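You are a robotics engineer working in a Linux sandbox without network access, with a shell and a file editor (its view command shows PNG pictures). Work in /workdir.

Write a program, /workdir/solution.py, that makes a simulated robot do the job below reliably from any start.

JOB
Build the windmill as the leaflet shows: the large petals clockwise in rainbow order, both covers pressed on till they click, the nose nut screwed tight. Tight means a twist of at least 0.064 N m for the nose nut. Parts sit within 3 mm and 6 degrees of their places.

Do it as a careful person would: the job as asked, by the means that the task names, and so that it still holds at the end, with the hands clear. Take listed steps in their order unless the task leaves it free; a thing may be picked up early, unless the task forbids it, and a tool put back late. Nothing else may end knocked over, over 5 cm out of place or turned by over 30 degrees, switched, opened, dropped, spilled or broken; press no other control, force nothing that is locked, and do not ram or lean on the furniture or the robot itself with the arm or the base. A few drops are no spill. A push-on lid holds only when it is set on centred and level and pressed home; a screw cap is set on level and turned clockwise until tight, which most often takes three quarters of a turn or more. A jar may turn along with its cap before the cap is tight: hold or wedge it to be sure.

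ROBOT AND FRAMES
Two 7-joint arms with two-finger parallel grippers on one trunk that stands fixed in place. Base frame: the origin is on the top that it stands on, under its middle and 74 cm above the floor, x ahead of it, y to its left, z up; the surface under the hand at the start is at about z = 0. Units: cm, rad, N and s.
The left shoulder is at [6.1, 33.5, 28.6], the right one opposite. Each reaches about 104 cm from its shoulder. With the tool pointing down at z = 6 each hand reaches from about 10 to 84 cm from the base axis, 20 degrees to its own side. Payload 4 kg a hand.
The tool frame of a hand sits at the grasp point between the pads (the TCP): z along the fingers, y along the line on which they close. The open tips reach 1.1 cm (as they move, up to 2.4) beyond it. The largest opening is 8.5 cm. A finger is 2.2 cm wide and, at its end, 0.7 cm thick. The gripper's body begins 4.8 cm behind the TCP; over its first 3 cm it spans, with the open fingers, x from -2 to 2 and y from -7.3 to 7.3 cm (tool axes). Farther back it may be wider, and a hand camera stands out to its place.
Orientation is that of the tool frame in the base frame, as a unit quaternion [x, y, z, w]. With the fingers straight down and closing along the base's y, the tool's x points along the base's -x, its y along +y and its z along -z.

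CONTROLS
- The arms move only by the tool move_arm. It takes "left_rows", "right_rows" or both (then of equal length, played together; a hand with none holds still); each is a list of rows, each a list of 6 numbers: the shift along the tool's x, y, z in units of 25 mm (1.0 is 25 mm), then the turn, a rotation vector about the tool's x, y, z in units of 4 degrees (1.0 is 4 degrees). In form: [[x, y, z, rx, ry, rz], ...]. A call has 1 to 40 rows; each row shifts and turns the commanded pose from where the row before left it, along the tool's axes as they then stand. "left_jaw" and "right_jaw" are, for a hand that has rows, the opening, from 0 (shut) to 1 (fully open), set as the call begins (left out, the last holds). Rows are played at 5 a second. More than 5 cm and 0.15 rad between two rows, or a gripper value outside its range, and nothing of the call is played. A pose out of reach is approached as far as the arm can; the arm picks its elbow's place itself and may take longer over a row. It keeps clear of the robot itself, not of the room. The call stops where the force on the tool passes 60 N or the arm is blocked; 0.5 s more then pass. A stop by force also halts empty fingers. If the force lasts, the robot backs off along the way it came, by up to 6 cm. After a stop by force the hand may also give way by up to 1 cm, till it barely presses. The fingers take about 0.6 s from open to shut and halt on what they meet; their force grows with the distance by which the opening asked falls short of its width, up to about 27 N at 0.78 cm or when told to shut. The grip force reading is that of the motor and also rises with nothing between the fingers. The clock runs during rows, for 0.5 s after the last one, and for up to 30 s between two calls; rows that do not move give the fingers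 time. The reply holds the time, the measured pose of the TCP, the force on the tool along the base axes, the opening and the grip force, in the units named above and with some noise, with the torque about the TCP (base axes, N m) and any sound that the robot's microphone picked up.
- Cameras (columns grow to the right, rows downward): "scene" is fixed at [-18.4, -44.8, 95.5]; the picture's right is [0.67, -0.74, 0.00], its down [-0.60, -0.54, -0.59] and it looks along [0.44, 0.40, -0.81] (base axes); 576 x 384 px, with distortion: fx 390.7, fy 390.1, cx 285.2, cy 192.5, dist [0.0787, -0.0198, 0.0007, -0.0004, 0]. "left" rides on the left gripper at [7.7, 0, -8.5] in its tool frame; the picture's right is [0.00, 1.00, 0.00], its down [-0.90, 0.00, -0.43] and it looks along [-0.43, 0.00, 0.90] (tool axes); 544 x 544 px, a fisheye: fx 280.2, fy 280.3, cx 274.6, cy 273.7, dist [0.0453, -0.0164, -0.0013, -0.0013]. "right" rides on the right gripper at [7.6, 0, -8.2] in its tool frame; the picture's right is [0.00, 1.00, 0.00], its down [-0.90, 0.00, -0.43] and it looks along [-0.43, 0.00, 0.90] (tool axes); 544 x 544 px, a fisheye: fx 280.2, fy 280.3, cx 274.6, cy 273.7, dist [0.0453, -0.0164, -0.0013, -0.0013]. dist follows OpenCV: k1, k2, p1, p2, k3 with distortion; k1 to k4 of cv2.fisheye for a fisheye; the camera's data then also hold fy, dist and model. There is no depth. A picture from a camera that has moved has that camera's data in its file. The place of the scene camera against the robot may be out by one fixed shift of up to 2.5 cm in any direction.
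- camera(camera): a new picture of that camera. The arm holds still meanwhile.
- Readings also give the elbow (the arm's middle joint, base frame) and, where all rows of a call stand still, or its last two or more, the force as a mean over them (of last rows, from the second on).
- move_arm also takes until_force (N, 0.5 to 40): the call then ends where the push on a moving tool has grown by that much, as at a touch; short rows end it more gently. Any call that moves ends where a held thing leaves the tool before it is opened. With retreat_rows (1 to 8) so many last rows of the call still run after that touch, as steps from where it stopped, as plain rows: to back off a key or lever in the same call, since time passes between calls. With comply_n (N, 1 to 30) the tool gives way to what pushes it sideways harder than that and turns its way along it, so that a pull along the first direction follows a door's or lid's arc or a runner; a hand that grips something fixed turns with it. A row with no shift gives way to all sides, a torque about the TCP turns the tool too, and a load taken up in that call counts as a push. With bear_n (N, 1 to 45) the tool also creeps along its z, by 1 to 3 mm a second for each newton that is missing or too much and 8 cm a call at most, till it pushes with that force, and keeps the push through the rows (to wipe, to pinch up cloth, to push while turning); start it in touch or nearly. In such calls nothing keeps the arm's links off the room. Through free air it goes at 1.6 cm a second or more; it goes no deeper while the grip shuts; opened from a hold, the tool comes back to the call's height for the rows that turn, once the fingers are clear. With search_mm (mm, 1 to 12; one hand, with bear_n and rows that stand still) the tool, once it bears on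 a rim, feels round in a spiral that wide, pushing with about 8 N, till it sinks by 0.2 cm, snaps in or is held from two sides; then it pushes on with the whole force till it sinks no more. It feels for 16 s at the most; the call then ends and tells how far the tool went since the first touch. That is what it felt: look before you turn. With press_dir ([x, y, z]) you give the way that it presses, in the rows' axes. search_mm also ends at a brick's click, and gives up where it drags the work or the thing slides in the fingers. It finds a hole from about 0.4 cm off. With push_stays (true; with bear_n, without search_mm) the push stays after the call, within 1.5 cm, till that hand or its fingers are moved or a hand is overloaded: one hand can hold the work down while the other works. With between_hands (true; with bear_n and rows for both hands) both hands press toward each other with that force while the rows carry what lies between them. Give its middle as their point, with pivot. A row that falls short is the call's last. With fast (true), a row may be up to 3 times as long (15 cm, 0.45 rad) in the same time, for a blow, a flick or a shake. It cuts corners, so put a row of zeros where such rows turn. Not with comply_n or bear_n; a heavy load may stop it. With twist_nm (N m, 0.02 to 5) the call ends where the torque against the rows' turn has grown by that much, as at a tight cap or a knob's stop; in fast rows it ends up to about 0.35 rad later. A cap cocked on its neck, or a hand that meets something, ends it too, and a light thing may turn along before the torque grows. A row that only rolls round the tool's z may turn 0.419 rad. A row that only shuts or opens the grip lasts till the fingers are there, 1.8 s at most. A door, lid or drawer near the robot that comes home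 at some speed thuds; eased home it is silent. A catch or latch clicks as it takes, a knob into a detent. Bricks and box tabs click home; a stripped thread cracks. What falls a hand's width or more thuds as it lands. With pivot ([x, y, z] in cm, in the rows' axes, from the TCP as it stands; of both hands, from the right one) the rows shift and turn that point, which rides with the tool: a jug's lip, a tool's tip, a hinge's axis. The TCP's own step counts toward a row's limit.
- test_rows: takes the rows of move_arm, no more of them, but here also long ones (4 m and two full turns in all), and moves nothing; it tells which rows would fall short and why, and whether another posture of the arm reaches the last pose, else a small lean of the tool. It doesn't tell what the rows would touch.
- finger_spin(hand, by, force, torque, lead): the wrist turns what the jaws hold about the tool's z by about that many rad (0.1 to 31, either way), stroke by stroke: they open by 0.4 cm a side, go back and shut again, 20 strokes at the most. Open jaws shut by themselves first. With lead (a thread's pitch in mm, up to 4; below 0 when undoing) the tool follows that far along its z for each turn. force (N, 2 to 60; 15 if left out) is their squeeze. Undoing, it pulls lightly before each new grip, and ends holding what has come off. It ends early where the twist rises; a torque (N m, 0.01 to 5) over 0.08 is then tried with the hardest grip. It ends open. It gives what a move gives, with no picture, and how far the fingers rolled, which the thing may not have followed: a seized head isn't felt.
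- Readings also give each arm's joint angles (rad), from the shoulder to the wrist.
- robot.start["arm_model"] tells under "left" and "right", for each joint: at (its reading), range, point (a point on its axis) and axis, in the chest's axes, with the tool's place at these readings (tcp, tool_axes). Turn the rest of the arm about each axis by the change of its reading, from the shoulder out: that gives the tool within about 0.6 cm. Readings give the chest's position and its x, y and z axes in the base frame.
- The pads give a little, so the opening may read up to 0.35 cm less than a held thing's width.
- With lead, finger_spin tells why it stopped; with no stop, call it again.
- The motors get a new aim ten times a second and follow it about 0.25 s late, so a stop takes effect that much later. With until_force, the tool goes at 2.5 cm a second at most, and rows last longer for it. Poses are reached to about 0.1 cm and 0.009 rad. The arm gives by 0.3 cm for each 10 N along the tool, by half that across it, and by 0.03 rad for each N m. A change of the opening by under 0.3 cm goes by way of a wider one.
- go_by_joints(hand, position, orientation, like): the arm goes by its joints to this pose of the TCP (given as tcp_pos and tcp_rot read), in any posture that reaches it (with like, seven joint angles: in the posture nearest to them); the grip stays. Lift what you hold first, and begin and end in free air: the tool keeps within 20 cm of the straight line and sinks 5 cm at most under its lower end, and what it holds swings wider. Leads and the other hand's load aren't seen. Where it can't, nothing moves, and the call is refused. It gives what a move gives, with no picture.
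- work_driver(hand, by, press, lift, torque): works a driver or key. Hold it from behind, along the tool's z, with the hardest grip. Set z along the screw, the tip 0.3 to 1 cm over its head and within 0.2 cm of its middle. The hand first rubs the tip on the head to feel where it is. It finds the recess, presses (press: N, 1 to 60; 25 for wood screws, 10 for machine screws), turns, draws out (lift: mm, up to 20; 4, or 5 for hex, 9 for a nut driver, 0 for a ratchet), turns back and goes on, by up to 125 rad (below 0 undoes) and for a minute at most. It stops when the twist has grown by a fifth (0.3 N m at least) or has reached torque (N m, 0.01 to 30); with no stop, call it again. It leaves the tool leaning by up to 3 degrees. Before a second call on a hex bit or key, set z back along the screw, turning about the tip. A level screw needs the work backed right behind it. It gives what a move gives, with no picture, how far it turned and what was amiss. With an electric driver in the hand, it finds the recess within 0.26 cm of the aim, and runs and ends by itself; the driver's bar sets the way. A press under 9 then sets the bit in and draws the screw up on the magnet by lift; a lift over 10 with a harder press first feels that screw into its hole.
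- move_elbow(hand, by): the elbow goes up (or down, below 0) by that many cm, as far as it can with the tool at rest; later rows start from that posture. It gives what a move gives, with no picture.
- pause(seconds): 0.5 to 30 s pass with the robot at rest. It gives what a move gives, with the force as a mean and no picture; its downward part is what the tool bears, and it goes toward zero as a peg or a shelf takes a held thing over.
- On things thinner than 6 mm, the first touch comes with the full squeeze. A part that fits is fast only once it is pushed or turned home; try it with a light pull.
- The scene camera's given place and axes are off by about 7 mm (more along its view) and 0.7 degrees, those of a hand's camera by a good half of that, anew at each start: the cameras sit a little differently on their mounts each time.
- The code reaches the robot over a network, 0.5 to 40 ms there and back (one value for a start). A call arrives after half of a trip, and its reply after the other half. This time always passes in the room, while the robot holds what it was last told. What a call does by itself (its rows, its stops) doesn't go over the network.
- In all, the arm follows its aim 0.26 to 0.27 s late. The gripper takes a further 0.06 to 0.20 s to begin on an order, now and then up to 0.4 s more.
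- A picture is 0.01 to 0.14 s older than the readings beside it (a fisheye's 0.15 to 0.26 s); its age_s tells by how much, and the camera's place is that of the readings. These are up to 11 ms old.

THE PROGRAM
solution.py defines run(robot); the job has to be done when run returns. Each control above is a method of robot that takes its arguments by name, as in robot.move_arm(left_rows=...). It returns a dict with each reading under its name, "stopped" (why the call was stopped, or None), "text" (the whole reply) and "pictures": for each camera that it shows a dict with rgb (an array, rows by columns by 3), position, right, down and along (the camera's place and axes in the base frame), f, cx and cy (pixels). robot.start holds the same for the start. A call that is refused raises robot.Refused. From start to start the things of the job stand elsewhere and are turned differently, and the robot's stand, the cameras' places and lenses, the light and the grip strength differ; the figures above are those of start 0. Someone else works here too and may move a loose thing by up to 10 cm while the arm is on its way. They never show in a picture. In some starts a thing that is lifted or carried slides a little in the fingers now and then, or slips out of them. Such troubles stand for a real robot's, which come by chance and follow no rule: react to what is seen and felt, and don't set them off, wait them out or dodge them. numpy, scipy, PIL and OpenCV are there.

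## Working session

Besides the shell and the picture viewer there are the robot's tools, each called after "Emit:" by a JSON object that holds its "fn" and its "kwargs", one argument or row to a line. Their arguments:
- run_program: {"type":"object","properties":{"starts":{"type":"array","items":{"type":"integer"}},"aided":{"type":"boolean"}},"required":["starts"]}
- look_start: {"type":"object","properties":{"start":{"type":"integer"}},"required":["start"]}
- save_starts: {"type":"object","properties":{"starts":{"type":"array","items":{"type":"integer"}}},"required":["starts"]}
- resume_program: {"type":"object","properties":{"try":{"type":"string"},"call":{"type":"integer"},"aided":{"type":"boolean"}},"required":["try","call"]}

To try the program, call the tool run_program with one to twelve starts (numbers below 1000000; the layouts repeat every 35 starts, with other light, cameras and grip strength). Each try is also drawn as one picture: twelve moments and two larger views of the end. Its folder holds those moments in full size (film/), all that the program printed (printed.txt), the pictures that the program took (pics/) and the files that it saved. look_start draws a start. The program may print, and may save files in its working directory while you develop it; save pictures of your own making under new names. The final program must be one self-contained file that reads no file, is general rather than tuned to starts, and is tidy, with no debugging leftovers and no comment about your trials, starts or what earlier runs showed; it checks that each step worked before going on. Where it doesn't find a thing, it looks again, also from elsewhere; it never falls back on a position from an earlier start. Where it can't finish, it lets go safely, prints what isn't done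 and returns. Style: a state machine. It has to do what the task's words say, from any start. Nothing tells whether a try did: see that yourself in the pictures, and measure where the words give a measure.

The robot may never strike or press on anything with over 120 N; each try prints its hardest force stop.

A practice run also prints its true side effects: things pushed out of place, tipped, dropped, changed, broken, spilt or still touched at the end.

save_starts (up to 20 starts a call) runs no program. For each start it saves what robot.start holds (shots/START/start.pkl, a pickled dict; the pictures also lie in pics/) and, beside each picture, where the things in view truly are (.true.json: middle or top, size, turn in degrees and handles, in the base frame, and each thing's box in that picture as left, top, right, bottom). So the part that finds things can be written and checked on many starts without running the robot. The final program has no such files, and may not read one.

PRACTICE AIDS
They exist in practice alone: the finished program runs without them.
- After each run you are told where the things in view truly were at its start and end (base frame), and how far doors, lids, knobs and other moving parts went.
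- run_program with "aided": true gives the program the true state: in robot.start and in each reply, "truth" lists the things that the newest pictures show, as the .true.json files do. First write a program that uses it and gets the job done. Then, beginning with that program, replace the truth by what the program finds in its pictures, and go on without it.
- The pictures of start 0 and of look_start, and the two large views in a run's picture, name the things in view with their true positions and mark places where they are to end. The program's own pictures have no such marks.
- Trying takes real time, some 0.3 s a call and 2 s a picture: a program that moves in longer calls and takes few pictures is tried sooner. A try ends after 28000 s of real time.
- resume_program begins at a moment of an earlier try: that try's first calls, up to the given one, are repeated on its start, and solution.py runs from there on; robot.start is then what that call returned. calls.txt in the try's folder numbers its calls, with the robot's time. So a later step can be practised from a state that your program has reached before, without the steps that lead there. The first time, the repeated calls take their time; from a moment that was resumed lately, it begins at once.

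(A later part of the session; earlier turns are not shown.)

```bash
cd /workdir && cat src/k_job.py | head -560
```

```text
# ----------------------------------------------------------------------------------------------
# The job, as a state machine
# ----------------------------------------------------------------------------------------------

ATTEMPTS = 12
NUT_TWIST, NUT_PITCH_MM = 0.13, 0.8
# Where the left hand looks, the right one opposite: a spot from the axle's foot, a distance, a side and a lean.
OUTLOOKS = [(10, 36, 0, 40, 120, -10), (-12, 34, 0, 38, 60, -10), (-10, 4, 0, 38, 30, -10),
            (0, 0, 9, 20, 70, 20), (0, 0, 9, 20, -70, 20)]
# The offsets at which a part is tried, one after the other, where it catches.
PROBES = [np.zeros(3)] * 2 + [circle(r, 0, 6)[k] for r in (0.14, 0.28) for k in (0, 2, 4, 5, 1, 3)]


class State(enum.Enum):
    """Each state is the method of Job with its name, which returns the next state."""

    (SURVEY, CHOOSE, SEARCH, SHOVE, PICK, DECIDE, HAND_OVER, LAY_DOWN, INSERT, LOWER, PRESS, TIGHTEN, LET_GO,
     INSPECT, RECOVER, CHECK_FINGERS, FINISH) = range(17)


class Job:
    def __init__(self, robot):
        self.robot, self.bench, self.room = robot, Bench(), Room()
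        self.arms = left, right = Arm(robot, "left", self.room), Arm(robot, "right", self.room)
        left.other, right.other = right, left
        self.random = np.random.default_rng(5)
        self.part = self.arm = self.reach = self.seat = self.aside = self.slipped = None
        self.clearing, self.clear_of_rotor = False, set()
        self.inspection_due, self.clicked = False, set()
        self.attempts, self.searches = collections.Counter(), collections.Counter()
        self.failed_grips = []
        self.setbacks = self.passes = 0
        self.nut_turned = 0.0

    def run(self, state=State.SURVEY):
        while state:
            try:
                state = getattr(self, state.name.lower())()
            except Exception as trouble:  # whatever goes wrong, the hands must let go and get clear
                print(f"{self.part.name if self.part else 'survey'}: {trouble}")
                if state is State.FINISH:
                    return
                if state in (State.PICK, State.HAND_OVER, State.INSERT):
                    self.blame_grip()
                if state in (State.INSERT, State.LOWER, State.PRESS, State.TIGHTEN, State.LET_GO):
                    self.inspection_due = True
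                self.attempts[self.part] += 1
                self.setbacks += 1
                state = State.RECOVER if self.attempts[self.part] < ATTEMPTS else State.FINISH

    def blame_grip(self):
        """Makes the present grip, and those like it, a worse choice for this part from now on."""
        self.failed_grips.append((self.part, self.arm.side, self.arm.grip.pose))

    # Looking

    def screens(self, arm):
        """What may hide things from an arm's camera, besides its own gripper."""
        return [arm.other.gripper] + [a.carried for a in self.arms if a.load]

    def look(self, arm):
        view = arm.look()
        self.bench.notice(view, self.screens(arm))
        return view

    def look_round(self, variation):
        """Pictures of the whole table, and of the axle from near by."""
        views = []
        for arm in self.arms:
            arm.other.park()
            s = arm.chain.sign
            for x, y, z, distance, side, lean in OUTLOOKS:
                dx, dy, more_side, more_lean = variation * self.random.uniform([-9, -9, -70, 0], [9, 9, 70, 35])
                spot = self.room.axle + [x + dx, s * y + dy, z * (1 - variation)]
                views.append(look_at(arm, spot, distance, rad(s * side + more_side), rad(lean + more_lean)))
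        return [view for view in views if view]

    def look_near(self, arm, spot, distance, lean):
        """Pictures of a spot from three sides."""
        arm.other.park()
        views = [look_at(arm, spot, distance, rad(side), rad(lean)) for side in (-70, 70, 180)]
        return [view for view in views if view]

    def survey(self):
        """Finds the cradle, then looks all over the table for the parts."""
        for arm in self.arms:
            arm.camera = Camera(self.robot.start, arm.side)
        views = [View(self.robot.start, arm.camera) for arm in self.arms]
        for view in views:
            mount_from_fingers(view)
        cradle = find_cradle(views)
        for arm in self.arms:
            if not cradle:
                spot = self.random.uniform([25, 0, 0], [40, 25 * arm.chain.sign, 0])
                views += self.look_near(arm, spot, 45, 0)
                cradle = find_cradle(views)
        if not cradle:
            raise Trouble("the cradle is not in sight")
        self.room.axle = cradle.pose[:3, 3]
        views += self.look_round(0.3 if self.attempts[None] else 0)
        if not self.bench.calibrate(cradle, views) and self.attempts[None] < 3:
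            self.bench = Bench()
            raise Trouble("the pictures do not agree on where the axle is")
        self.room.axle, self.room.leaflet = self.bench.foot, self.bench.leaflet.pose
        self.bench.find_parts(views)
        return State.CHOOSE

    def sought(self):
        """The lost parts that are needed now, or that have not yet been looked for twice."""
        return [p for p in self.bench.lost if p is self.part or self.searches[p] < 2]

    def search(self):
        """Looks for a lost part: round the place where it was last seen, else all over."""
        bench, part = self.bench, self.sought()[0]
        spot = bench.last_seen.pop(part, None)
        self.searches[part] += 1
        if spot is None:
            views = self.look_round(1)
        else:
            arm = min(self.arms, key=lambda a: abs(length(spot - a.chain.shoulder) - 45))
            views = self.look_near(arm, spot * [1, 1, 0], 30, 15)
        for view in views:
            bench.notice(view, [])
        lost = bench.lost
        if self.part in lost:
            bench.find_in_seat(self.part, views)
        bench.find_parts(views)
        self.clear_of_rotor -= set(lost)
        for found in set(lost) - set(bench.lost):
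            self.searches[found] = 0
            note("found", found.name, found.middle, np.round(tilt_of(found.pose), 2))  #D
        if part.pose is None and spot is not None:
            bench.shunned.append(spot)
        if self.part.pose is None and part is self.part and spot is None:
            raise Trouble("it is not in sight")
        if self.part.pose is not None and self.part.shape not in (*COVERS, NUT):
            seat, aside, above, lean = bench.off_seat(self.part)
            if max(aside, above) < 0.35 and lean < 0.15:
                self.build_in(seat)
        return State.CHOOSE

    def surroundings(self, arm):
        return neighbours(arm.carried.middle, self.bench.others(), 20) + [arm.other.gripper]

    def check_hold(self, arm, view):
        """Measures how the load sits in the fingers, with the other hand's camera too if it has slid.

        Tells whether the hold is good enough to build the part in."""
        load, others, pads = arm.carried, self.surroundings(arm), arm.tool @ shift(z=1.6)
        snug = -0.5 < arm.opening - arm.grip.width < 0.35
        if support(load, [view], others)[1] < max(0.7 * support(load, [view], [])[1], 25):
            note("hold hidden", snug)  #D
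            return snug
        sight = apply(inverse(pads), view.eye)
        axes = pads @ turn(Y * math.atan2(sight[0], sight[2]))
        held = refine(as_held(load), [view], others, HELD * [1, 1, 1, 1, 0.01 if load.shape is NUT else 1, 1], axes)
        mark = likeness(held, [view], others)
        rival = find_in_hand(load, pads, [view], others)
        slid = likeness(rival, [view], others) > mark + 0.1 and gap(rival.pose, held.pose)[0] > 0.1
        distance, angle = gap(pads, held.pose @ inverse(load.pose) @ pads)
        note("hold", np.round([mark, distance, angle], 2), slid, "%.2f" % likeness(rival, [view], others), arm.opening)  #D
        if mark > (CRISP if load.shape is LARGE_PETAL else LIKELY) and distance < 0.25 and angle < 0.14 and not slid:
            arm.load = load.at(inverse(arm.tool) @ held.pose)
            return snug
        return self.find_hold(arm, [view] + self.look_at_load(arm)) and snug

    def look_at_load(self, arm):
        """A picture of an arm's load by the other hand, past the nearer finger, if it can get there."""
        back = arm.other.chain.shoulder - arm.carried.middle
        past_finger = 0.8 * arm.tool[:3, 0] - np.sign(back @ arm.tool[:3, 1]) * arm.tool[:3, 1]
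        side = math.atan2(*past_finger[1::-1]) - math.atan2(*back[1::-1])
        view = look_at(arm.other, arm.carried.middle, 22, side, rad(45))
        arm.other.park()
        return [view] if view else []

    def find_hold(self, arm, views, enough=DOUBTFUL):
        """Finds the load anew between the pads; tells whether it did."""
        others = self.surroundings(arm) + [arm.gripper]
        seen = find_in_hand(arm.carried, arm.tool @ shift(z=1.6), views, others)
        note("find_hold", len(views), "%.2f" % likeness(seen, views, others), untwist(inverse(arm.tool @ shift(z=1.6)) @ seen.pose @ inverse(arm.carried.pose) @ arm.tool @ shift(z=1.6)).round(2))  #D
        if likeness(seen, views, others) < enough:
            return False
        arm.load = arm.load.at(inverse(arm.tool) @ seen.pose)
        return seen.shape is not NUT or not arm.grip.fitting or tilt_of(DOWN @ arm.load.pose) < 0.1

    # Planning

    def with_rotor(self, things):
        return things + [Thing("rotor", ROTOR, None, self.bench.axle.pose)]

    def in_the_way(self, part):
        """Whether the windmill will have made the part hard to pick up by the time that its turn comes."""
        bench, now = self.bench, self.bench.others(part)
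        if length(part.middle[:2] - bench.foot[:2]) > 30:
            return False
        hub, first_petal = bench.parts[1:3]
        later = now + [hub.at(bench.seats(hub)[0])] if part is first_petal else self.with_rotor(now)
        if is_covered(part, later):
            return True
        costs = [plan_take(self.arms, part, things)[0] for things in (now, later)]
        return costs[1] > costs[0] + 3

    def building_cost(self, arm, limit):
        """The cost of building the part in from this hold, if need be by way of the other hand."""
        cost = plan_insert(arm, self.part, self.bench, limit).cost
        return min([cost] + [PASSING_COST + entry[0] for entry in (partners(arm) if cost > PASSING_COST else ())])

    def plan(self, part, clearing):
        """Chooses the arm and the grip for a part by all that is to follow, and gives the state that comes next."""
        things, spots = self.bench.others(part), list(free_spots(part, self.bench, part.middle))
        self.part, self.clearing = part, clearing

        def onward(arm, limit):
            failures = sum(p is part and side == arm.side and sum(gap(grip, arm.grip.pose) * np.array([1, 4])) < 1.5
                           for p, side, grip in self.failed_grips)
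            limit -= 2 * failures ** 2
            cost, detour = (limit, 0) if clearing else (self.building_cost(arm, limit), RESTING_COST)
            if cost > detour:
                cost = detour + plan_put(arm, *resting_places(arm, spots), things, 6, cost - detour).cost
            return cost + 2 * failures ** 2 if cost < limit - 1e-6 else np.inf

        cost, arm, grip, reach = plan_take(self.arms, part, things, onward)
        if not arm:
            return State.SHOVE
        self.arm, self.reach, arm.grip = arm, reach, grip
        note("PLAN", part.name, "clearing" * clearing, arm.side, "cost %.1f" % cost, "w", grip.width, "dir", (-grip.pose[:3, 2]).round(2), part.middle.round(0))  #D
        return State.PICK

    def choose(self):
        """The next part in the leaflet's order, after any that the large hub and its petals would shut in."""
        bench = self.bench
        self.part = (bench.waiting or bench.parts[-1:])[0]
        if self.sought():
            return State.SEARCH
        if self.inspection_due and bench.built and bench.built[-1] not in self.clicked:
            return State.INSPECT
        self.inspection_due = False
        if not bench.waiting:
            return State.FINISH
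        for part in bench.loose[1:] if self.part.shape in (LARGE_HUB, LARGE_PETAL) else ():
            if part not in self.clear_of_rotor and self.attempts[part] < 4 and self.in_the_way(part):
                return self.plan(part, clearing=True)
            self.clear_of_rotor.add(part)
        return self.plan(self.part, clearing=False)

    # Handling

    def shove(self):
        """Pushes a part that no grip reaches along the table, into the open."""
        part, bench = self.part, self.bench
        arm, reach, push = plan_shove(self.arms, part, bench.others(part))
        if not arm:
            bench.lose(part)
            raise Trouble("there is no way to pick it up")
        note("shove", part.name, arm.side, reach.cost, push, reach.way[0][:3, 3])  #D
        arm.other.park()
        arm.set_opening(0)
        arm.go(reach.q)
        self.look(arm)
        if part.pose is None:
            raise Trouble("it is no longer where it was")
        bench.lose(part, part.middle + push)
        if arm.glide(*reach.way[-2::-1], step=0.7, until_force=4)["stopped"]:
            raise Trouble("the fingers met something on their way in")
        arm.glide(moved(reach.way[0], push), step=0.4, until_force=8)
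        arm.glide(moved(arm.tool, 0.5 * Z - unit(push)), until_force=8)
        arm.rise(5)
        self.attempts[part] += 1
        return State.CHOOSE if self.attempts[part] < ATTEMPTS else State.FINISH

    def pick(self):
        arm, part, bench, way = self.arm, self.part, self.bench, self.reach.way
        held, nearby = inverse(way[0]) @ part.pose, neighbours(part.middle, bench.loose, 20)
        self.setbacks = self.passes = 0
        arm.other.park()
        arm.set_opening(arm.grip.opening)
        arm.go(self.reach.q)
        views = [self.look(arm)]
        if not set(nearby) & set(bench.lost):
            arm.glide(*way[-2:0:-1], way[0] @ shift(z=-3), until_force=10)
            views.append(self.look(arm))
        if part.pose is not None:
            bench.confirm(part, views)
        if set(nearby) & set(bench.lost):
            raise Trouble("something is no longer where it was")
        place, lift = part.pose, first_lift(part, bench.others(part))
        seat, aside, above, _ = (None, np.inf, 0, 0) if self.clearing else bench.off_seat(part)
        bench.lose(part)
        self.take(arm, place, held)
        if aside < 0.4 and -0.5 < above < gates_of(part.shape)[-1] - 0.2 and arm.grip.fitting:
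            self.seat, self.aside, arm.heard = seat, 0 * Z, ""
            return State.TIGHTEN if part.shape is NUT else State.LOWER
        if lift[:2].any():
            arm.glide(moved(arm.tool, lift[2] * Z), moved(arm.tool, lift), until_force=6)
        arm.rise(5)
        return State.DECIDE

    def take(self, arm, place, held):
        """Moves in on the part and shuts the fingers, which centre and square it between them."""
        target = place @ inverse(held)
        arm.glide(target @ shift(z=-1.8), until_force=8)
        arm.settle(target, until_force=6)
        if gap(arm.tool, target)[0] > 0.25:
            raise Trouble("the fingers met something on their way in")
        error = untwist(inverse(arm.tool) @ target) * [1, 0, 1, 0, 1, 0]
        arm.set_opening(0)
        note("shut", arm.opening, "of", arm.grip.width)  #D
        if not max(arm.grip.width - 0.45, EMPTY) < arm.opening < arm.grip.width + 0.3:
            arm.set_opening(max(arm.grip.opening, arm.opening + RELEASE))
            raise Trouble("the fingers did not close on it as they should")
        arm.load = self.part.at(twist(error) @ held)

    def release(self, arm, by=RELEASE, back=RETREAT):
        width, arm.load = max(arm.grip.width, arm.opening if arm.load else 0), None
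        arm.set_opening(width + by)
        arm.back_off(back)

    def decide(self):
        """With the part in hand: on to its seat, to the other hand, or back onto the table."""
        arm = self.arm
        if not self.check_hold(arm, self.look(arm)) or self.clearing or self.setbacks > 1:
            return State.LAY_DOWN
        limit = np.inf if self.passes else PASSING_COST + 3
        self.reach = plan_insert(arm.alone, self.part, self.bench, limit, leeway=0.25)
        if self.reach.way:
            return State.INSERT
        return State.HAND_OVER if self.passes < 2 else State.LAY_DOWN

    def hand_over(self):
        giver, taker, part = self.arm, self.arm.other, self.part
        offers = []
        for cost, grip, relative in partners(giver)[:10]:
            loaded = taker.alone.supposing(load=part.at(inverse(grip.pose)), grip=grip, opening=grip.width)
            offers.append((cost + plan_insert(loaded, part, self.bench, PASSING_COST).cost, grip, relative))
        for _, taker.grip, relative in sorted(offers, key=lambda offer: offer[0])[:4]:
            meeting = plan_pass(giver, relative, taker.grip)
            if meeting:
                break
        else:
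            return State.LAY_DOWN
        (posture, reach), held = meeting, inverse(relative) @ giver.load.pose
        self.passes += 1
        giver.go(posture)
        taker.set_opening(taker.grip.opening)
        taker.go(reach.q)
        taker.glide(*reach.way[-2:0:-1], giver.carried.pose @ inverse(held) @ shift(z=-4), until_force=10)
        expected = giver.load.pose
        if not self.find_hold(giver, [giver.look(), taker.look()]):
            raise Trouble("it is not seen between the hands")
        room = hand_gap(giver.load.pose @ inverse(held), taker.grip.opening, gripper_bulk(giver.opening).cloud)
        if room < 0.1 or gap(expected, giver.load.pose)[1] > 0.3:
            raise Trouble("it has slid too far for the other hand")
        self.take(taker, giver.carried.pose, held)
        self.arm = taker
        self.release(giver, PLAY, 11)
        giver.park()
        return State.DECIDE

    def plan_rest(self):
        """A resting place for the load from which it is easy to go on: (pose, reach, whether it lies stably)."""
        arm, part, bench = self.arm, self.part, self.bench
        seats, costs = resting_places(arm, list(free_spots(part, bench, arm.carried.middle)))
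        hassle, plans = self.setbacks * self.random.random(len(costs)), []
        things = self.with_rotor(bench.others()) if self.clearing else bench.others()
        good = 3 if self.clearing else 7 + PASSING_COST * (part.shape is SMALL_PETAL)

        def onward(hand, limit):
            if self.clearing:
                return 0 if is_handy(hand.grip, part.shape) else np.inf
            return self.building_cost(hand, limit)

        for _ in range(12):
            reach = plan_put(arm.alone, seats, costs + hassle, bench.others(), 6, np.inf)
            if not reach.way:
                break
            seat = seats[reach.choice]
            stable = any(length(seat[2, :3] - rest[2, :3]) < 0.05 for rest in part.shape.rests)
            later = plan_take(self.arms, part.at(seat), things, onward, good + 12)[0] if stable else good
            note("rest?", seat[:2, 3].round(), "%.0f" % np.degrees(yaw_of(seat)), "%.1f %.1f" % (reach.cost, later))  #D
            plans.append((reach.cost - hassle[reach.choice] + later, seat, reach, stable))
            if later <= good or len(plans) > 3 and min(plan[0] for plan in plans) < good + 5:
                break
            hassle += [2 * (distance < 12) + 2 * (angle < 0.6) for distance, angle in (gap(s, seat) for s in seats)]
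        if not plans:
            raise Trouble("there is no place to lay it down")
        return min(plans, key=lambda plan: plan[0])[1:]

    def lay_down(self):
        """Lays the part on a free stretch of the table."""
        arm, part, bench = self.arm, self.part, self.bench
        self.attempts[part] += 1
        if not self.clearing:
            self.blame_grip()
        seat, reach, stable = self.plan_rest()
        arm.other.park()
        arm.go(reach.q)
        arm.glide(*reach.way[-2:0:-1], moved(reach.way[0], 1.5 * Z), until_force=4)
        for _ in range(3):
            if arm.tool[2, 3] > reach.way[0][2, 3] + 0.2:
                arm.glide(moved(reach.way[0], -0.1 * Z), step=0.2, until_force=2.5)
        place = arm.carried.pose
        note("rest", stable, untwist(inverse(seat) @ place).round(2))  #D
        if gap(place, seat)[0] > 0.5 and self.setbacks < 2:
            bench.shunned.append(arm.carried.middle)
            raise Trouble("it has met something above the table")
        bench.place(part, moved(place, -lowest_point(part.shape, place) * Z))
        if not stable or gap(place, seat)[0] > 0.3:
            bench.lose(part)
        self.clear_of_rotor.add(part)
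        self.release(arm)
        self.look(arm)
        arm.rise()
        return State.CHOOSE if self.attempts[part] < ATTEMPTS else State.FINISH

    # Building

    def over_seat(self, height, aside=0 * Z):
        """The tool pose that holds the part at a height above its seat."""
        return moved(self.seat @ inverse(self.arm.load.pose), height * Z + aside)

    @property
    def height(self):
        return (self.arm.carried.pose - self.seat)[2, 3]

    def pass_gate(self, gate, centre):
        """Feels for the way past a place where the part may catch. Gives the offset at which it went through."""
        level = gate
        for probe in PROBES:
            self.arm.settle(self.over_seat(level + 0.3, centre + probe), until_force=6)
            reply = self.arm.glide(self.over_seat(level - 0.45, centre + probe), step=0.15, until_force=4)
            note("gate", np.round(level, 2), np.round(centre + probe, 2)[:2], reply["stopped"], untwist(inverse(self.seat) @ self.arm.carried.pose).round(2))  #D
            if not reply["stopped"]:
                return centre + probe
            level = max(level, self.height - 0.1)
            if level > gate + 0.45:
                break
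        raise Trouble("it does not go in")

    def find_thread(self, gate):
        """Sets the nut on the thread, which is so when it sinks below where its underside meets the axle's tip."""
        arm, tip = self.arm, None
        for probe in [0.7 * arm.tool[:3, 1]] + PROBES:
            arm.settle(self.over_seat(gate + 0.4, probe), until_force=6)
            reply = arm.glide(self.over_seat(gate - 1.1, probe), step=0.15, until_force=4)
            note("thread", probe.round(2)[:2], reply["stopped"], untwist(inverse(self.seat) @ arm.carried.pose).round(2))  #D
            if not reply["stopped"]:
                break
            if tip is not None and self.height < tip - 0.25:
                return
            tip = self.height if tip is None else tip
            arm.glide(moved(arm.tool, 0.5 * Z))
        raise Trouble("it does not go onto the thread")

    def insert(self):
        """Threads the part onto the axle, or sets it into its socket."""
        arm, part, bench, reach = self.arm, self.part, self.bench, self.reach
        gates, self.seat = gates_of(part.shape), bench.seats(part)[reach.choice]
        arm.other.park()
        arm.go(reach.q)
        hover = self.over_seat(gates[0] + 1)
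        for way in ([], [t for t in reach.way[-2:0:-1] if t[2, 3] > hover[2, 3] + 1] + [hover]):
            if way:
                arm.glide(*way, until_force=8)
            view = self.look(arm)
            if not self.check_hold(arm, view):
                raise Trouble("it sits badly in the fingers")
            if way and part.shape in HUBS and not bench.follow_hub(bench.hub_of(part), [view], self.screens(arm)):
                raise Trouble("its hub is not seen on the axle")
            self.seat = bench.seats(part)[reach.choice]
            distance, angle = gap(hover, self.over_seat(gates[0] + 1))
            if distance > 0.8 or angle > 0.2:
                raise Trouble("it or its seat has shifted")
        if part.shape is NUT:
            self.find_thread(gates[0])
            return State.TIGHTEN
        arm.heard, self.aside = "", 0 * Z
        for gate in gates:
            self.aside = self.pass_gate(gate, self.aside)
        return State.LOWER

    def lower(self):
        """Takes the part down to its seat. If it sticks, the grip is loosened so that it can right itself.

        A part that stays stuck is let go: pulling it out would lift what it is wedged in."""
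        arm, is_cover = self.arm, self.part.shape in COVERS
        for attempt in range(9):
            if self.height > 1.5:
                arm.glide(self.over_seat(0.9, self.aside), step=0.5, until_force=6)
            reply = arm.glide(self.over_seat(-0.8, self.aside), step=0.15, until_force=4)
            note("down", untwist(inverse(self.seat) @ arm.carried.pose).round(2), arm.force, arm.heard)  #D
            if not attempt and not reply["stopped"] and not is_cover:
                raise Trouble("there is nothing for it to rest on")
            if self.height < (0.9 if is_cover else 0.3):
                break
            if attempt == 1 and not is_cover:
                arm.set_opening(arm.opening - 0.2)
            arm.rub()
            self.inspection_due = True
        return State.PRESS if is_cover and self.height < 1.3 else State.LET_GO

    def press(self):
        """Presses a cover on till it clicks: first as it is held, then with the fingertips on its plate."""
        arm = self.arm
        self.bench.lose(self.part, self.seat[:3, 3])
        arm.load = None
        for force, gripping in ((10, True), (18, True), (18, False), (30, False), (40, False)):
            if "snap" in arm.heard:
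                break
            if not gripping:
                arm.set_opening(arm.grip.width + RELEASE)
                arm.lower(1.2, 4)
            arm.rub()
            arm.lower(1 + force / 12, force, step=0.2)
            note("press", force, arm.tool[2, 3], arm.force, arm.heard)  #D
            arm.ease()
        return State.LET_GO

    def tighten(self):
        """Screws the nut on till the twist rises, and tries once more to make sure that it turns no further."""
        arm, stops = self.arm, 0
        lowest = self.over_seat(0)[2, 3]
        self.bench.lose(self.part, self.seat[:3, 3])
        arm.load = None
        for _ in range(12):
            reply = arm.call("finger_spin", hand=arm.side, by=9, force=20, torque=NUT_TWIST, lead=NUT_PITCH_MM)
            self.nut_turned += reply["fingers rolled"]
            stops = stops + 1 if "twist" in (reply["stopped"] or "") else 0
            if "nothing" in (reply["stopped"] or ""):
                self.nut_turned = 0
                raise Trouble("it has come off the axle")
            note("spin", reply["fingers rolled"], reply["stopped"], arm.tool[:3, 3] - self.bench.foot, arm.heard)  #D
            if stops > 1 and reply["fingers rolled"] < 0.4:
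                return State.LET_GO
            if stops and self.nut_turned < 12:
                arm.call("finger_spin", hand=arm.side, by=-self.nut_turned - 1, force=20, lead=-NUT_PITCH_MM)
                self.nut_turned = stops = 0
            arm.settle(shift(*self.seat[:2, 3], max(arm.tool[2, 3], lowest)) @ turn(Z * yaw_of(arm.tool @ DOWN)) @ DOWN,
                       until_force=6)
        raise Trouble("it does not get tight")

    def build_in(self, seat):
        self.bench.build_in(self.part, seat)
        if len(self.bench.built) > 2:
            self.room.rotor_top = max(p.cloud[:, 2].max() for p in self.bench.built)

    def let_go(self):
        """Leaves the part in its seat and looks at it. Before a cover goes on, and at the end, all is inspected."""
        arm, part, bench = self.arm, self.part, self.bench
        arm.ease()
        self.build_in(self.seat)
        self.release(arm)
        view = self.look(arm)
        if part.shape in SOCKETS or part.shape in HUBS:
            bench.follow_hub(part if part.shape in SOCKETS else bench.hub_of(part), [view], [])
        if part.shape in COVERS and "snap" in arm.heard:
            self.clicked.add(part)
        elif part.shape in COVERS or not bench.is_seated(part, [view], 0.55, if_hidden=False):
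            self.inspection_due = True
```

```bash
cd /workdir && sed -n 560,660p src/k_job.py; cat src/g_bench.py
```

```text
            self.inspection_due = True
        if not bench.waiting or bench.waiting[0].shape in COVERS:
            self.inspection_due = True
        arm.rise()
        return State.CHOOSE

    def inspect(self):
        """Looks from three sides whether the uppermost parts are in their seats.

        Those that are not count as lost, and what lies under them is inspected next."""
        bench, top = self.bench, self.bench.built[-1]
        views = self.look_near(self.arm, np.r_[bench.foot[:2], top.middle[2]], 22, 35)
        hub = bench.hub_of(top) if top.shape in HUBS else top if top.shape in SOCKETS else None
        if hub:
            bench.follow_hub(hub, views, [])
        for self.part in [p for p in (bench.petals_of(hub) if top.shape in HUBS else [top])
                          if not bench.is_seated(p, views, 0.28, if_hidden=True)]:
            bench.lose(self.part)
        if self.part.pose is None:
            raise Trouble("it is not in its seat")
        self.inspection_due = False
        return State.CHOOSE

    # When things go wrong, and the end

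    def recover(self):
        """Gets both hands into free air, the empty one first."""
        for arm in self.arms:
            if arm.has_dropped:
                self.bench.lose(self.part, arm.carried.middle)
                self.slipped, arm.load = arm.load if arm.grip.width == BLADE_GRIP else None, None
        for arm in sorted(self.arms, key=lambda a: a.load is not None):
            arm.ease()
            if not arm.load and arm.clearance(arm.q, arm.hand_balls()) < 0:
                arm.set_opening(max(arm.opening + RELEASE, 2))
                arm.back_off(RETREAT)
            arm.rise(3 if arm.load else 0)
        if not all(arm.route(arm.parked) for arm in self.arms):
            for arm in self.arms * 2:
                with contextlib.suppress(Trouble):
                    arm.park()
        if any(arm.load for arm in self.arms):
            return State.DECIDE
        if self.slipped:
            return State.CHECK_FINGERS
        return State.CHOOSE if self.bench.fixtures else State.SURVEY

    def check_fingers(self):
        """A thin blade that has left the pads may hang on a finger. If it does, the other hand takes it off."""
        arm, held, self.slipped = self.arm, self.slipped, None
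        arm.load, arm.grip = held, Grip(arm.grip.pose, 0, 0, False)
        views = [arm.look()] + self.look_at_load(arm)
        for side in (0, -1, 1):
            arm.load = held.at(shift(y=side * (arm.opening / 2 + 0.65)) @ held.pose)
            if self.find_hold(arm, views, LIKELY):
                return State.HAND_OVER
        arm.load = None
        return State.CHOOSE

    def set_down(self):
        """The last resort with a part in hand: straight down till it touches something."""
        self.arm.lower(max(lowest_point(self.part.shape, self.arm.carried.pose), 0.1), 3, step=0.5)
        self.release(self.arm)
        self.arm.rise()

    def finish(self):
        """Lets go of what is still held, takes the hands away and tells what is not done."""
        for step in (self.recover, self.lay_down, self.set_down):
            with contextlib.suppress(Trouble):
                if step == self.recover or any(arm.load for arm in self.arms):
                    step()
        for arm in self.arms:
            with contextlib.suppress(Trouble):
                arm.park()
        for cover in self.bench.built:
            if cover.shape in COVERS and cover not in self.clicked:
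                print(f"The {cover.name} is down in its seat, but no click was heard.")
        missing = ", ".join(part.name for part in self.bench.waiting)
        print(f"Not built in: {missing}." if missing else "The windmill is built.")


def run(robot):
    Job(robot).run()


# ----------------------------------------------------------------------------------------------
# What is known of the work: which parts lie where, which are built in, and where the rest belong
# ----------------------------------------------------------------------------------------------

RAINBOW = {"red": RED, "orange": ORANGE, "yellow": YELLOW, "green": GREEN, "blue": BLUE, "purple": PURPLE}
LEVELS = {COLLAR: AXLE_FOOT, LARGE_HUB: 4.0, LARGE_COVER: 7.53, SMALL_HUB: 9.06, SMALL_COVER: 12.6, NUT: 14.3}
HUBS = {LARGE_PETAL: LARGE_HUB, SMALL_PETAL: SMALL_HUB}
TABLE_LOW, TABLE_HIGH = np.array([-41, -61, 0]), np.array([41.5, 63, 0])


def kit():
    """The parts, in the leaflet's order."""
    return [Thing("collar", COLLAR, BLACK), Thing("large hub", LARGE_HUB, WHITE),
            *(Thing(f"{name} petal", LARGE_PETAL, colour) for name, colour in RAINBOW.items()),
            Thing("large cover", LARGE_COVER, YELLOW), Thing("small hub", SMALL_HUB, TEAL),
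            *(Thing(f"small petal {k}", SMALL_PETAL, WHITE) for k in (1, 2, 3)),
            Thing("small cover", SMALL_COVER, BLUE), Thing("nose nut", NUT, RED)]


class Bench:
    """A part has no pose while it is lost or in a hand. Spots where something unseen may lie are shunned."""

    def __init__(self):
        self.parts, self.built = kit(), []
        self.sockets, self.last_seen, self.shunned = {}, {}, []
        self.sightings = collections.defaultdict(list)
        self.axle = self.leaflet = None
        self.stands = [Thing("mast", MAST, None, np.eye(4))]
        self.stands += [Thing("plinth", PLINTH, None, shift(6, y)) for y in (33, -33)]
        self.fixtures = []

    @property
    def foot(self):
        return self.axle.pose[:3, 3]

    @property
    def loose(self):
        return [p for p in self.parts if p not in self.built and p.pose is not None]

    @property
    def lost(self):
        return [p for p in self.parts if p.pose is None]

    @property
    def waiting(self):
        return [p for p in self.parts if p not in self.built]

    def others(self, part=None):
        return self.stands + self.fixtures + [p for p in self.parts if p.pose is not None and p is not part]

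    def near(self, part, reach=12):
        return neighbours(part.middle, self.others(part), part.shape.radius + reach)

    def hub_of(self, petal):
        return next(p for p in self.parts if p.shape is HUBS[petal.shape])

    def petals_of(self, hub):
        return [p for p in self.built if HUBS.get(p.shape) is hub.shape]

    def free_sockets(self, petal):
        """The sockets that a petal may go in. Clockwise from above, their numbers fall."""
        hub = self.hub_of(petal)
        taken = [self.sockets[p] for p in self.petals_of(hub)]
        if petal.shape is LARGE_PETAL and taken:
            order = list(RAINBOW.values())
            return [(taken[0] + order.index(self.petals_of(hub)[0].colour) - order.index(petal.colour)) % 6]
        return [k for k in range(len(SOCKETS[hub.shape])) if k not in taken]

    def seats(self, part):
        """The poses in which a part may end."""
        if part.shape in HUBS:
            hub = self.hub_of(part)
            return [hub.pose @ SOCKETS[hub.shape][k] for k in self.free_sockets(part)]
        return [shift(*self.foot[:2], LEVELS[part.shape]) @ spin for spin in SPINS]

    def off_seat(self, part):
        """The seat that a part is nearest to, with its distance from it sideways and upward, and its lean."""
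        seat = min(self.seats(part), key=lambda s: sum(gap(s, part.pose)))
        away = (part.pose - seat)[:3, 3]
        lean = gap(seat, part.pose)[1] if part.shape.blades else tilt_of(part.pose)
        return seat, length(away[:2]), away[2], lean

    def build_in(self, part, seat):
        if part.shape in HUBS:
            hub = self.hub_of(part)
            self.sockets[part] = int(np.argmin([gap(hub.pose @ s, seat)[0] for s in SOCKETS[hub.shape]]))
        part.pose = seat
        self.built.append(part)

    def lose(self, part, spot=None):
        self.last_seen[part] = part.middle if spot is None else spot
        self.place(part, None)
        if part in self.built:
            self.built.remove(part)

    def calibrate(self, cradle, views):
        """Places the fixed things, and with them the cameras on their mounts. Tells whether the axle bears it out."""
        block = Thing("block", BLOCK, GREEN, cradle.pose)
        for reach in np.geomspace(20, 4, 10):
            adjust_mounts([block], [STANDING], views, reach)
        cradle = refine(cradle.at(block.pose), views, slack=STANDING)
        self.axle, self.leaflet = Thing("axle", AXLE, None, cradle.pose), find_leaflet(views, cradle)
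        self.fixtures = [cradle, self.axle, self.leaflet, *find_racks(views, cradle)]
        for reach in np.geomspace(5, 1.6, 10):
            adjust_mounts(self.fixtures, [STANDING] * len(self.fixtures), views, reach)
        note("axle", self.foot, support(self.axle, views, [cradle]))  #D
        return support(self.axle, views, [cradle])[0] > 0.62

    def find_in_seat(self, part, views):
        """Looks whether a lost part has ended where it belongs."""
        fits = [refine(part.at(seat), views, self.others(), FREE / 3) for seat in self.seats(part)[:8]]
        marks = [likeness(fit, views, self.others()) for fit in fits]
        note("in seat?", np.round(marks, 2))  #D
        if max(marks) > LIKELY:
            self.place(part, fits[np.argmax(marks)].pose)

    def find_parts(self, views):
        """Looks for the lost parts all over the table, then on the windmill: coloured ones first, big before small."""
        screens, span = [self.leaflet] + self.stands, np.array([16, 16, 0])
        regions = [(TABLE_LOW, TABLE_HIGH, LYING, screens + self.built)]
        regions += [(-span, span, level, screens) for level in (4, 7, 10, 13, 16)]
        for low, high, level, hiding in regions:
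            table = Table(views, self.foot + low, self.foot + high, level, hiding) if self.lost else None
            for part in sorted(self.lost, key=lambda p: (p.colour in (WHITE, BLACK), -p.shape.radius)):
                self.place(part, find(part, table, views, self.others(part)))
                for view in views if part.pose is not None else ():
                    self.remember(part, view, [])

    def place(self, part, where):
        if part.shape is COLLAR and where is not None and where[2, 2] < 0:
            where = where @ pose(2 * COLLAR.middle) @ turn(X * np.pi)
        part.pose, self.sightings[part] = where, []

    def remember(self, part, view, screens):
        """Keeps the few best views of a part where it lies. Tells whether this one speaks against its place."""
        whole = view.silhouette(part.shape, part.pose, -1).sum()
        others = self.others(part) + screens
        matching, shown = fill(part, [view], others)
        framed = view.camera.inside(view.pixels(apply(part.pose, part.shape.corners))).all()
        if not framed or shown < max(0.6 * whole, 40):
            return False
        if matching > 0.8:
            self.sightings[part] = clearest(self.sightings[part] + [view], part.middle, [], 4)
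        return matching < (0.35 if part.colour == WHITE else 0.55) and not is_outlined(part, [view], others)

    def notice(self, view, screens):
        """Gives up the loose parts that the view does not show where they were."""
        for part in self.loose:
            if length(part.middle - view.eye) < 45 and self.remember(part, view, screens):
                self.lose(part)

    def confirm(self, part, views):
        """Corrects a loose part's pose by views from near by, or gives it up if they do not show it there."""
        others = self.near(part)
        level = any(abs(part.pose[2, 2] - rest[2, 2]) < 0.001 for rest in part.shape.rests)
        if not part.shape.blades and level and lowest_point(part.shape, part.pose) < 0.05:
            seen = slide(part, views, others)
        else:
            close = refine(part, views, others)
            firm = refine(close, views + [v for v in self.sightings[part] if v not in views], others)
            seen = firm if likeness(firm, views, others) > likeness(close, views, others) - 0.12 else close
        note("confirm", "%.2f" % likeness(seen, views, others), support(seen, views, others)[1], "%.2f" % support(Thing("", part.shape, None, seen.pose), views, others)[0], untwist(inverse(part.pose) @ seen.pose).round(2))  #D
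        shown = likeness(seen, views, others) > DOUBTFUL or is_outlined(seen, views, others)
        if shown and gap(seen.pose, part.pose)[0] < 0.6:
            part.pose = seen.pose
        else:
            self.lose(part)

    def follow_hub(self, hub, views, screens):
        """Finds how far a hub has turned on the axle, and its petals with it. Tells whether the hub may be there."""
        petals, count = self.petals_of(hub), len(SOCKETS[hub.shape])
        others = self.near(hub) + screens
        fits = [refine(hub, views, others, SPINNING)]
        if likeness(fits[0], views, others) < SURE:
            yaws = np.arange(-np.pi / count, np.pi / count, rad(8))
            fits += [refine(hub.at(hub.pose @ turn(Z * yaw)), views, others, SPINNING) for yaw in yaws]
        marks = [likeness(fit, views, others) for fit in fits]
        if max(marks) < DOUBTFUL:
            note("hub not seen", np.round(max(marks), 2))  #D
            return max(marks) > DOUBTFUL / 2 or support(hub, views, others)[1] < 100
        yaws = yaw_of(fits[np.argmax(marks)].pose) - yaw_of(hub.pose) + 2 * np.pi / count * np.arange(count)
        changes = [hub.pose @ turn(Z * yaw) @ inverse(hub.pose) for yaw in yaws]
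        telling = [p for p in petals if all(screen.colour != p.colour for screen in screens)]
        fills = np.array([sum(fill(p.at(change @ p.pose), views, screens)[0] for p in telling) for change in changes])
        change = changes[np.argmax(fills + 0.25 * len(petals) * (np.arange(count) == 0))]
        note("hub", np.round(max(marks), 2), np.round(yaw_of(change), 3), fills.round(1))  #D
        for thing in [hub] + petals:
            thing.pose = change @ thing.pose
        return True

    def is_seated(self, part, views, tolerance, if_hidden):
        """Whether the views show a part in its seat, at most so much too high."""
        others = self.near(part)
        fits = [refine(part.at(moved(part.pose, up * Z)), views, others, FREE / 3) for up in (0, 0.5)]
        seen = max(fits, key=lambda fit: likeness(fit, views, others) + 0.05 * (fit is fits[0]))
        away = (seen.pose - part.pose)[:3, 3]
        note("seated?", part.name, "%.2f" % likeness(seen, views, others), support(seen, views, others)[1], away.round(2), untwist(inverse(part.pose) @ seen.pose)[3:].round(2))  #D
        if support(seen, views, others)[1] < 25:
            return if_hidden
        enough = SURE if part.shape.blades else LIKELY
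        return likeness(seen, views, others) > enough and length(away[:2]) < 0.45 and -0.5 < away[2] < tolerance
```

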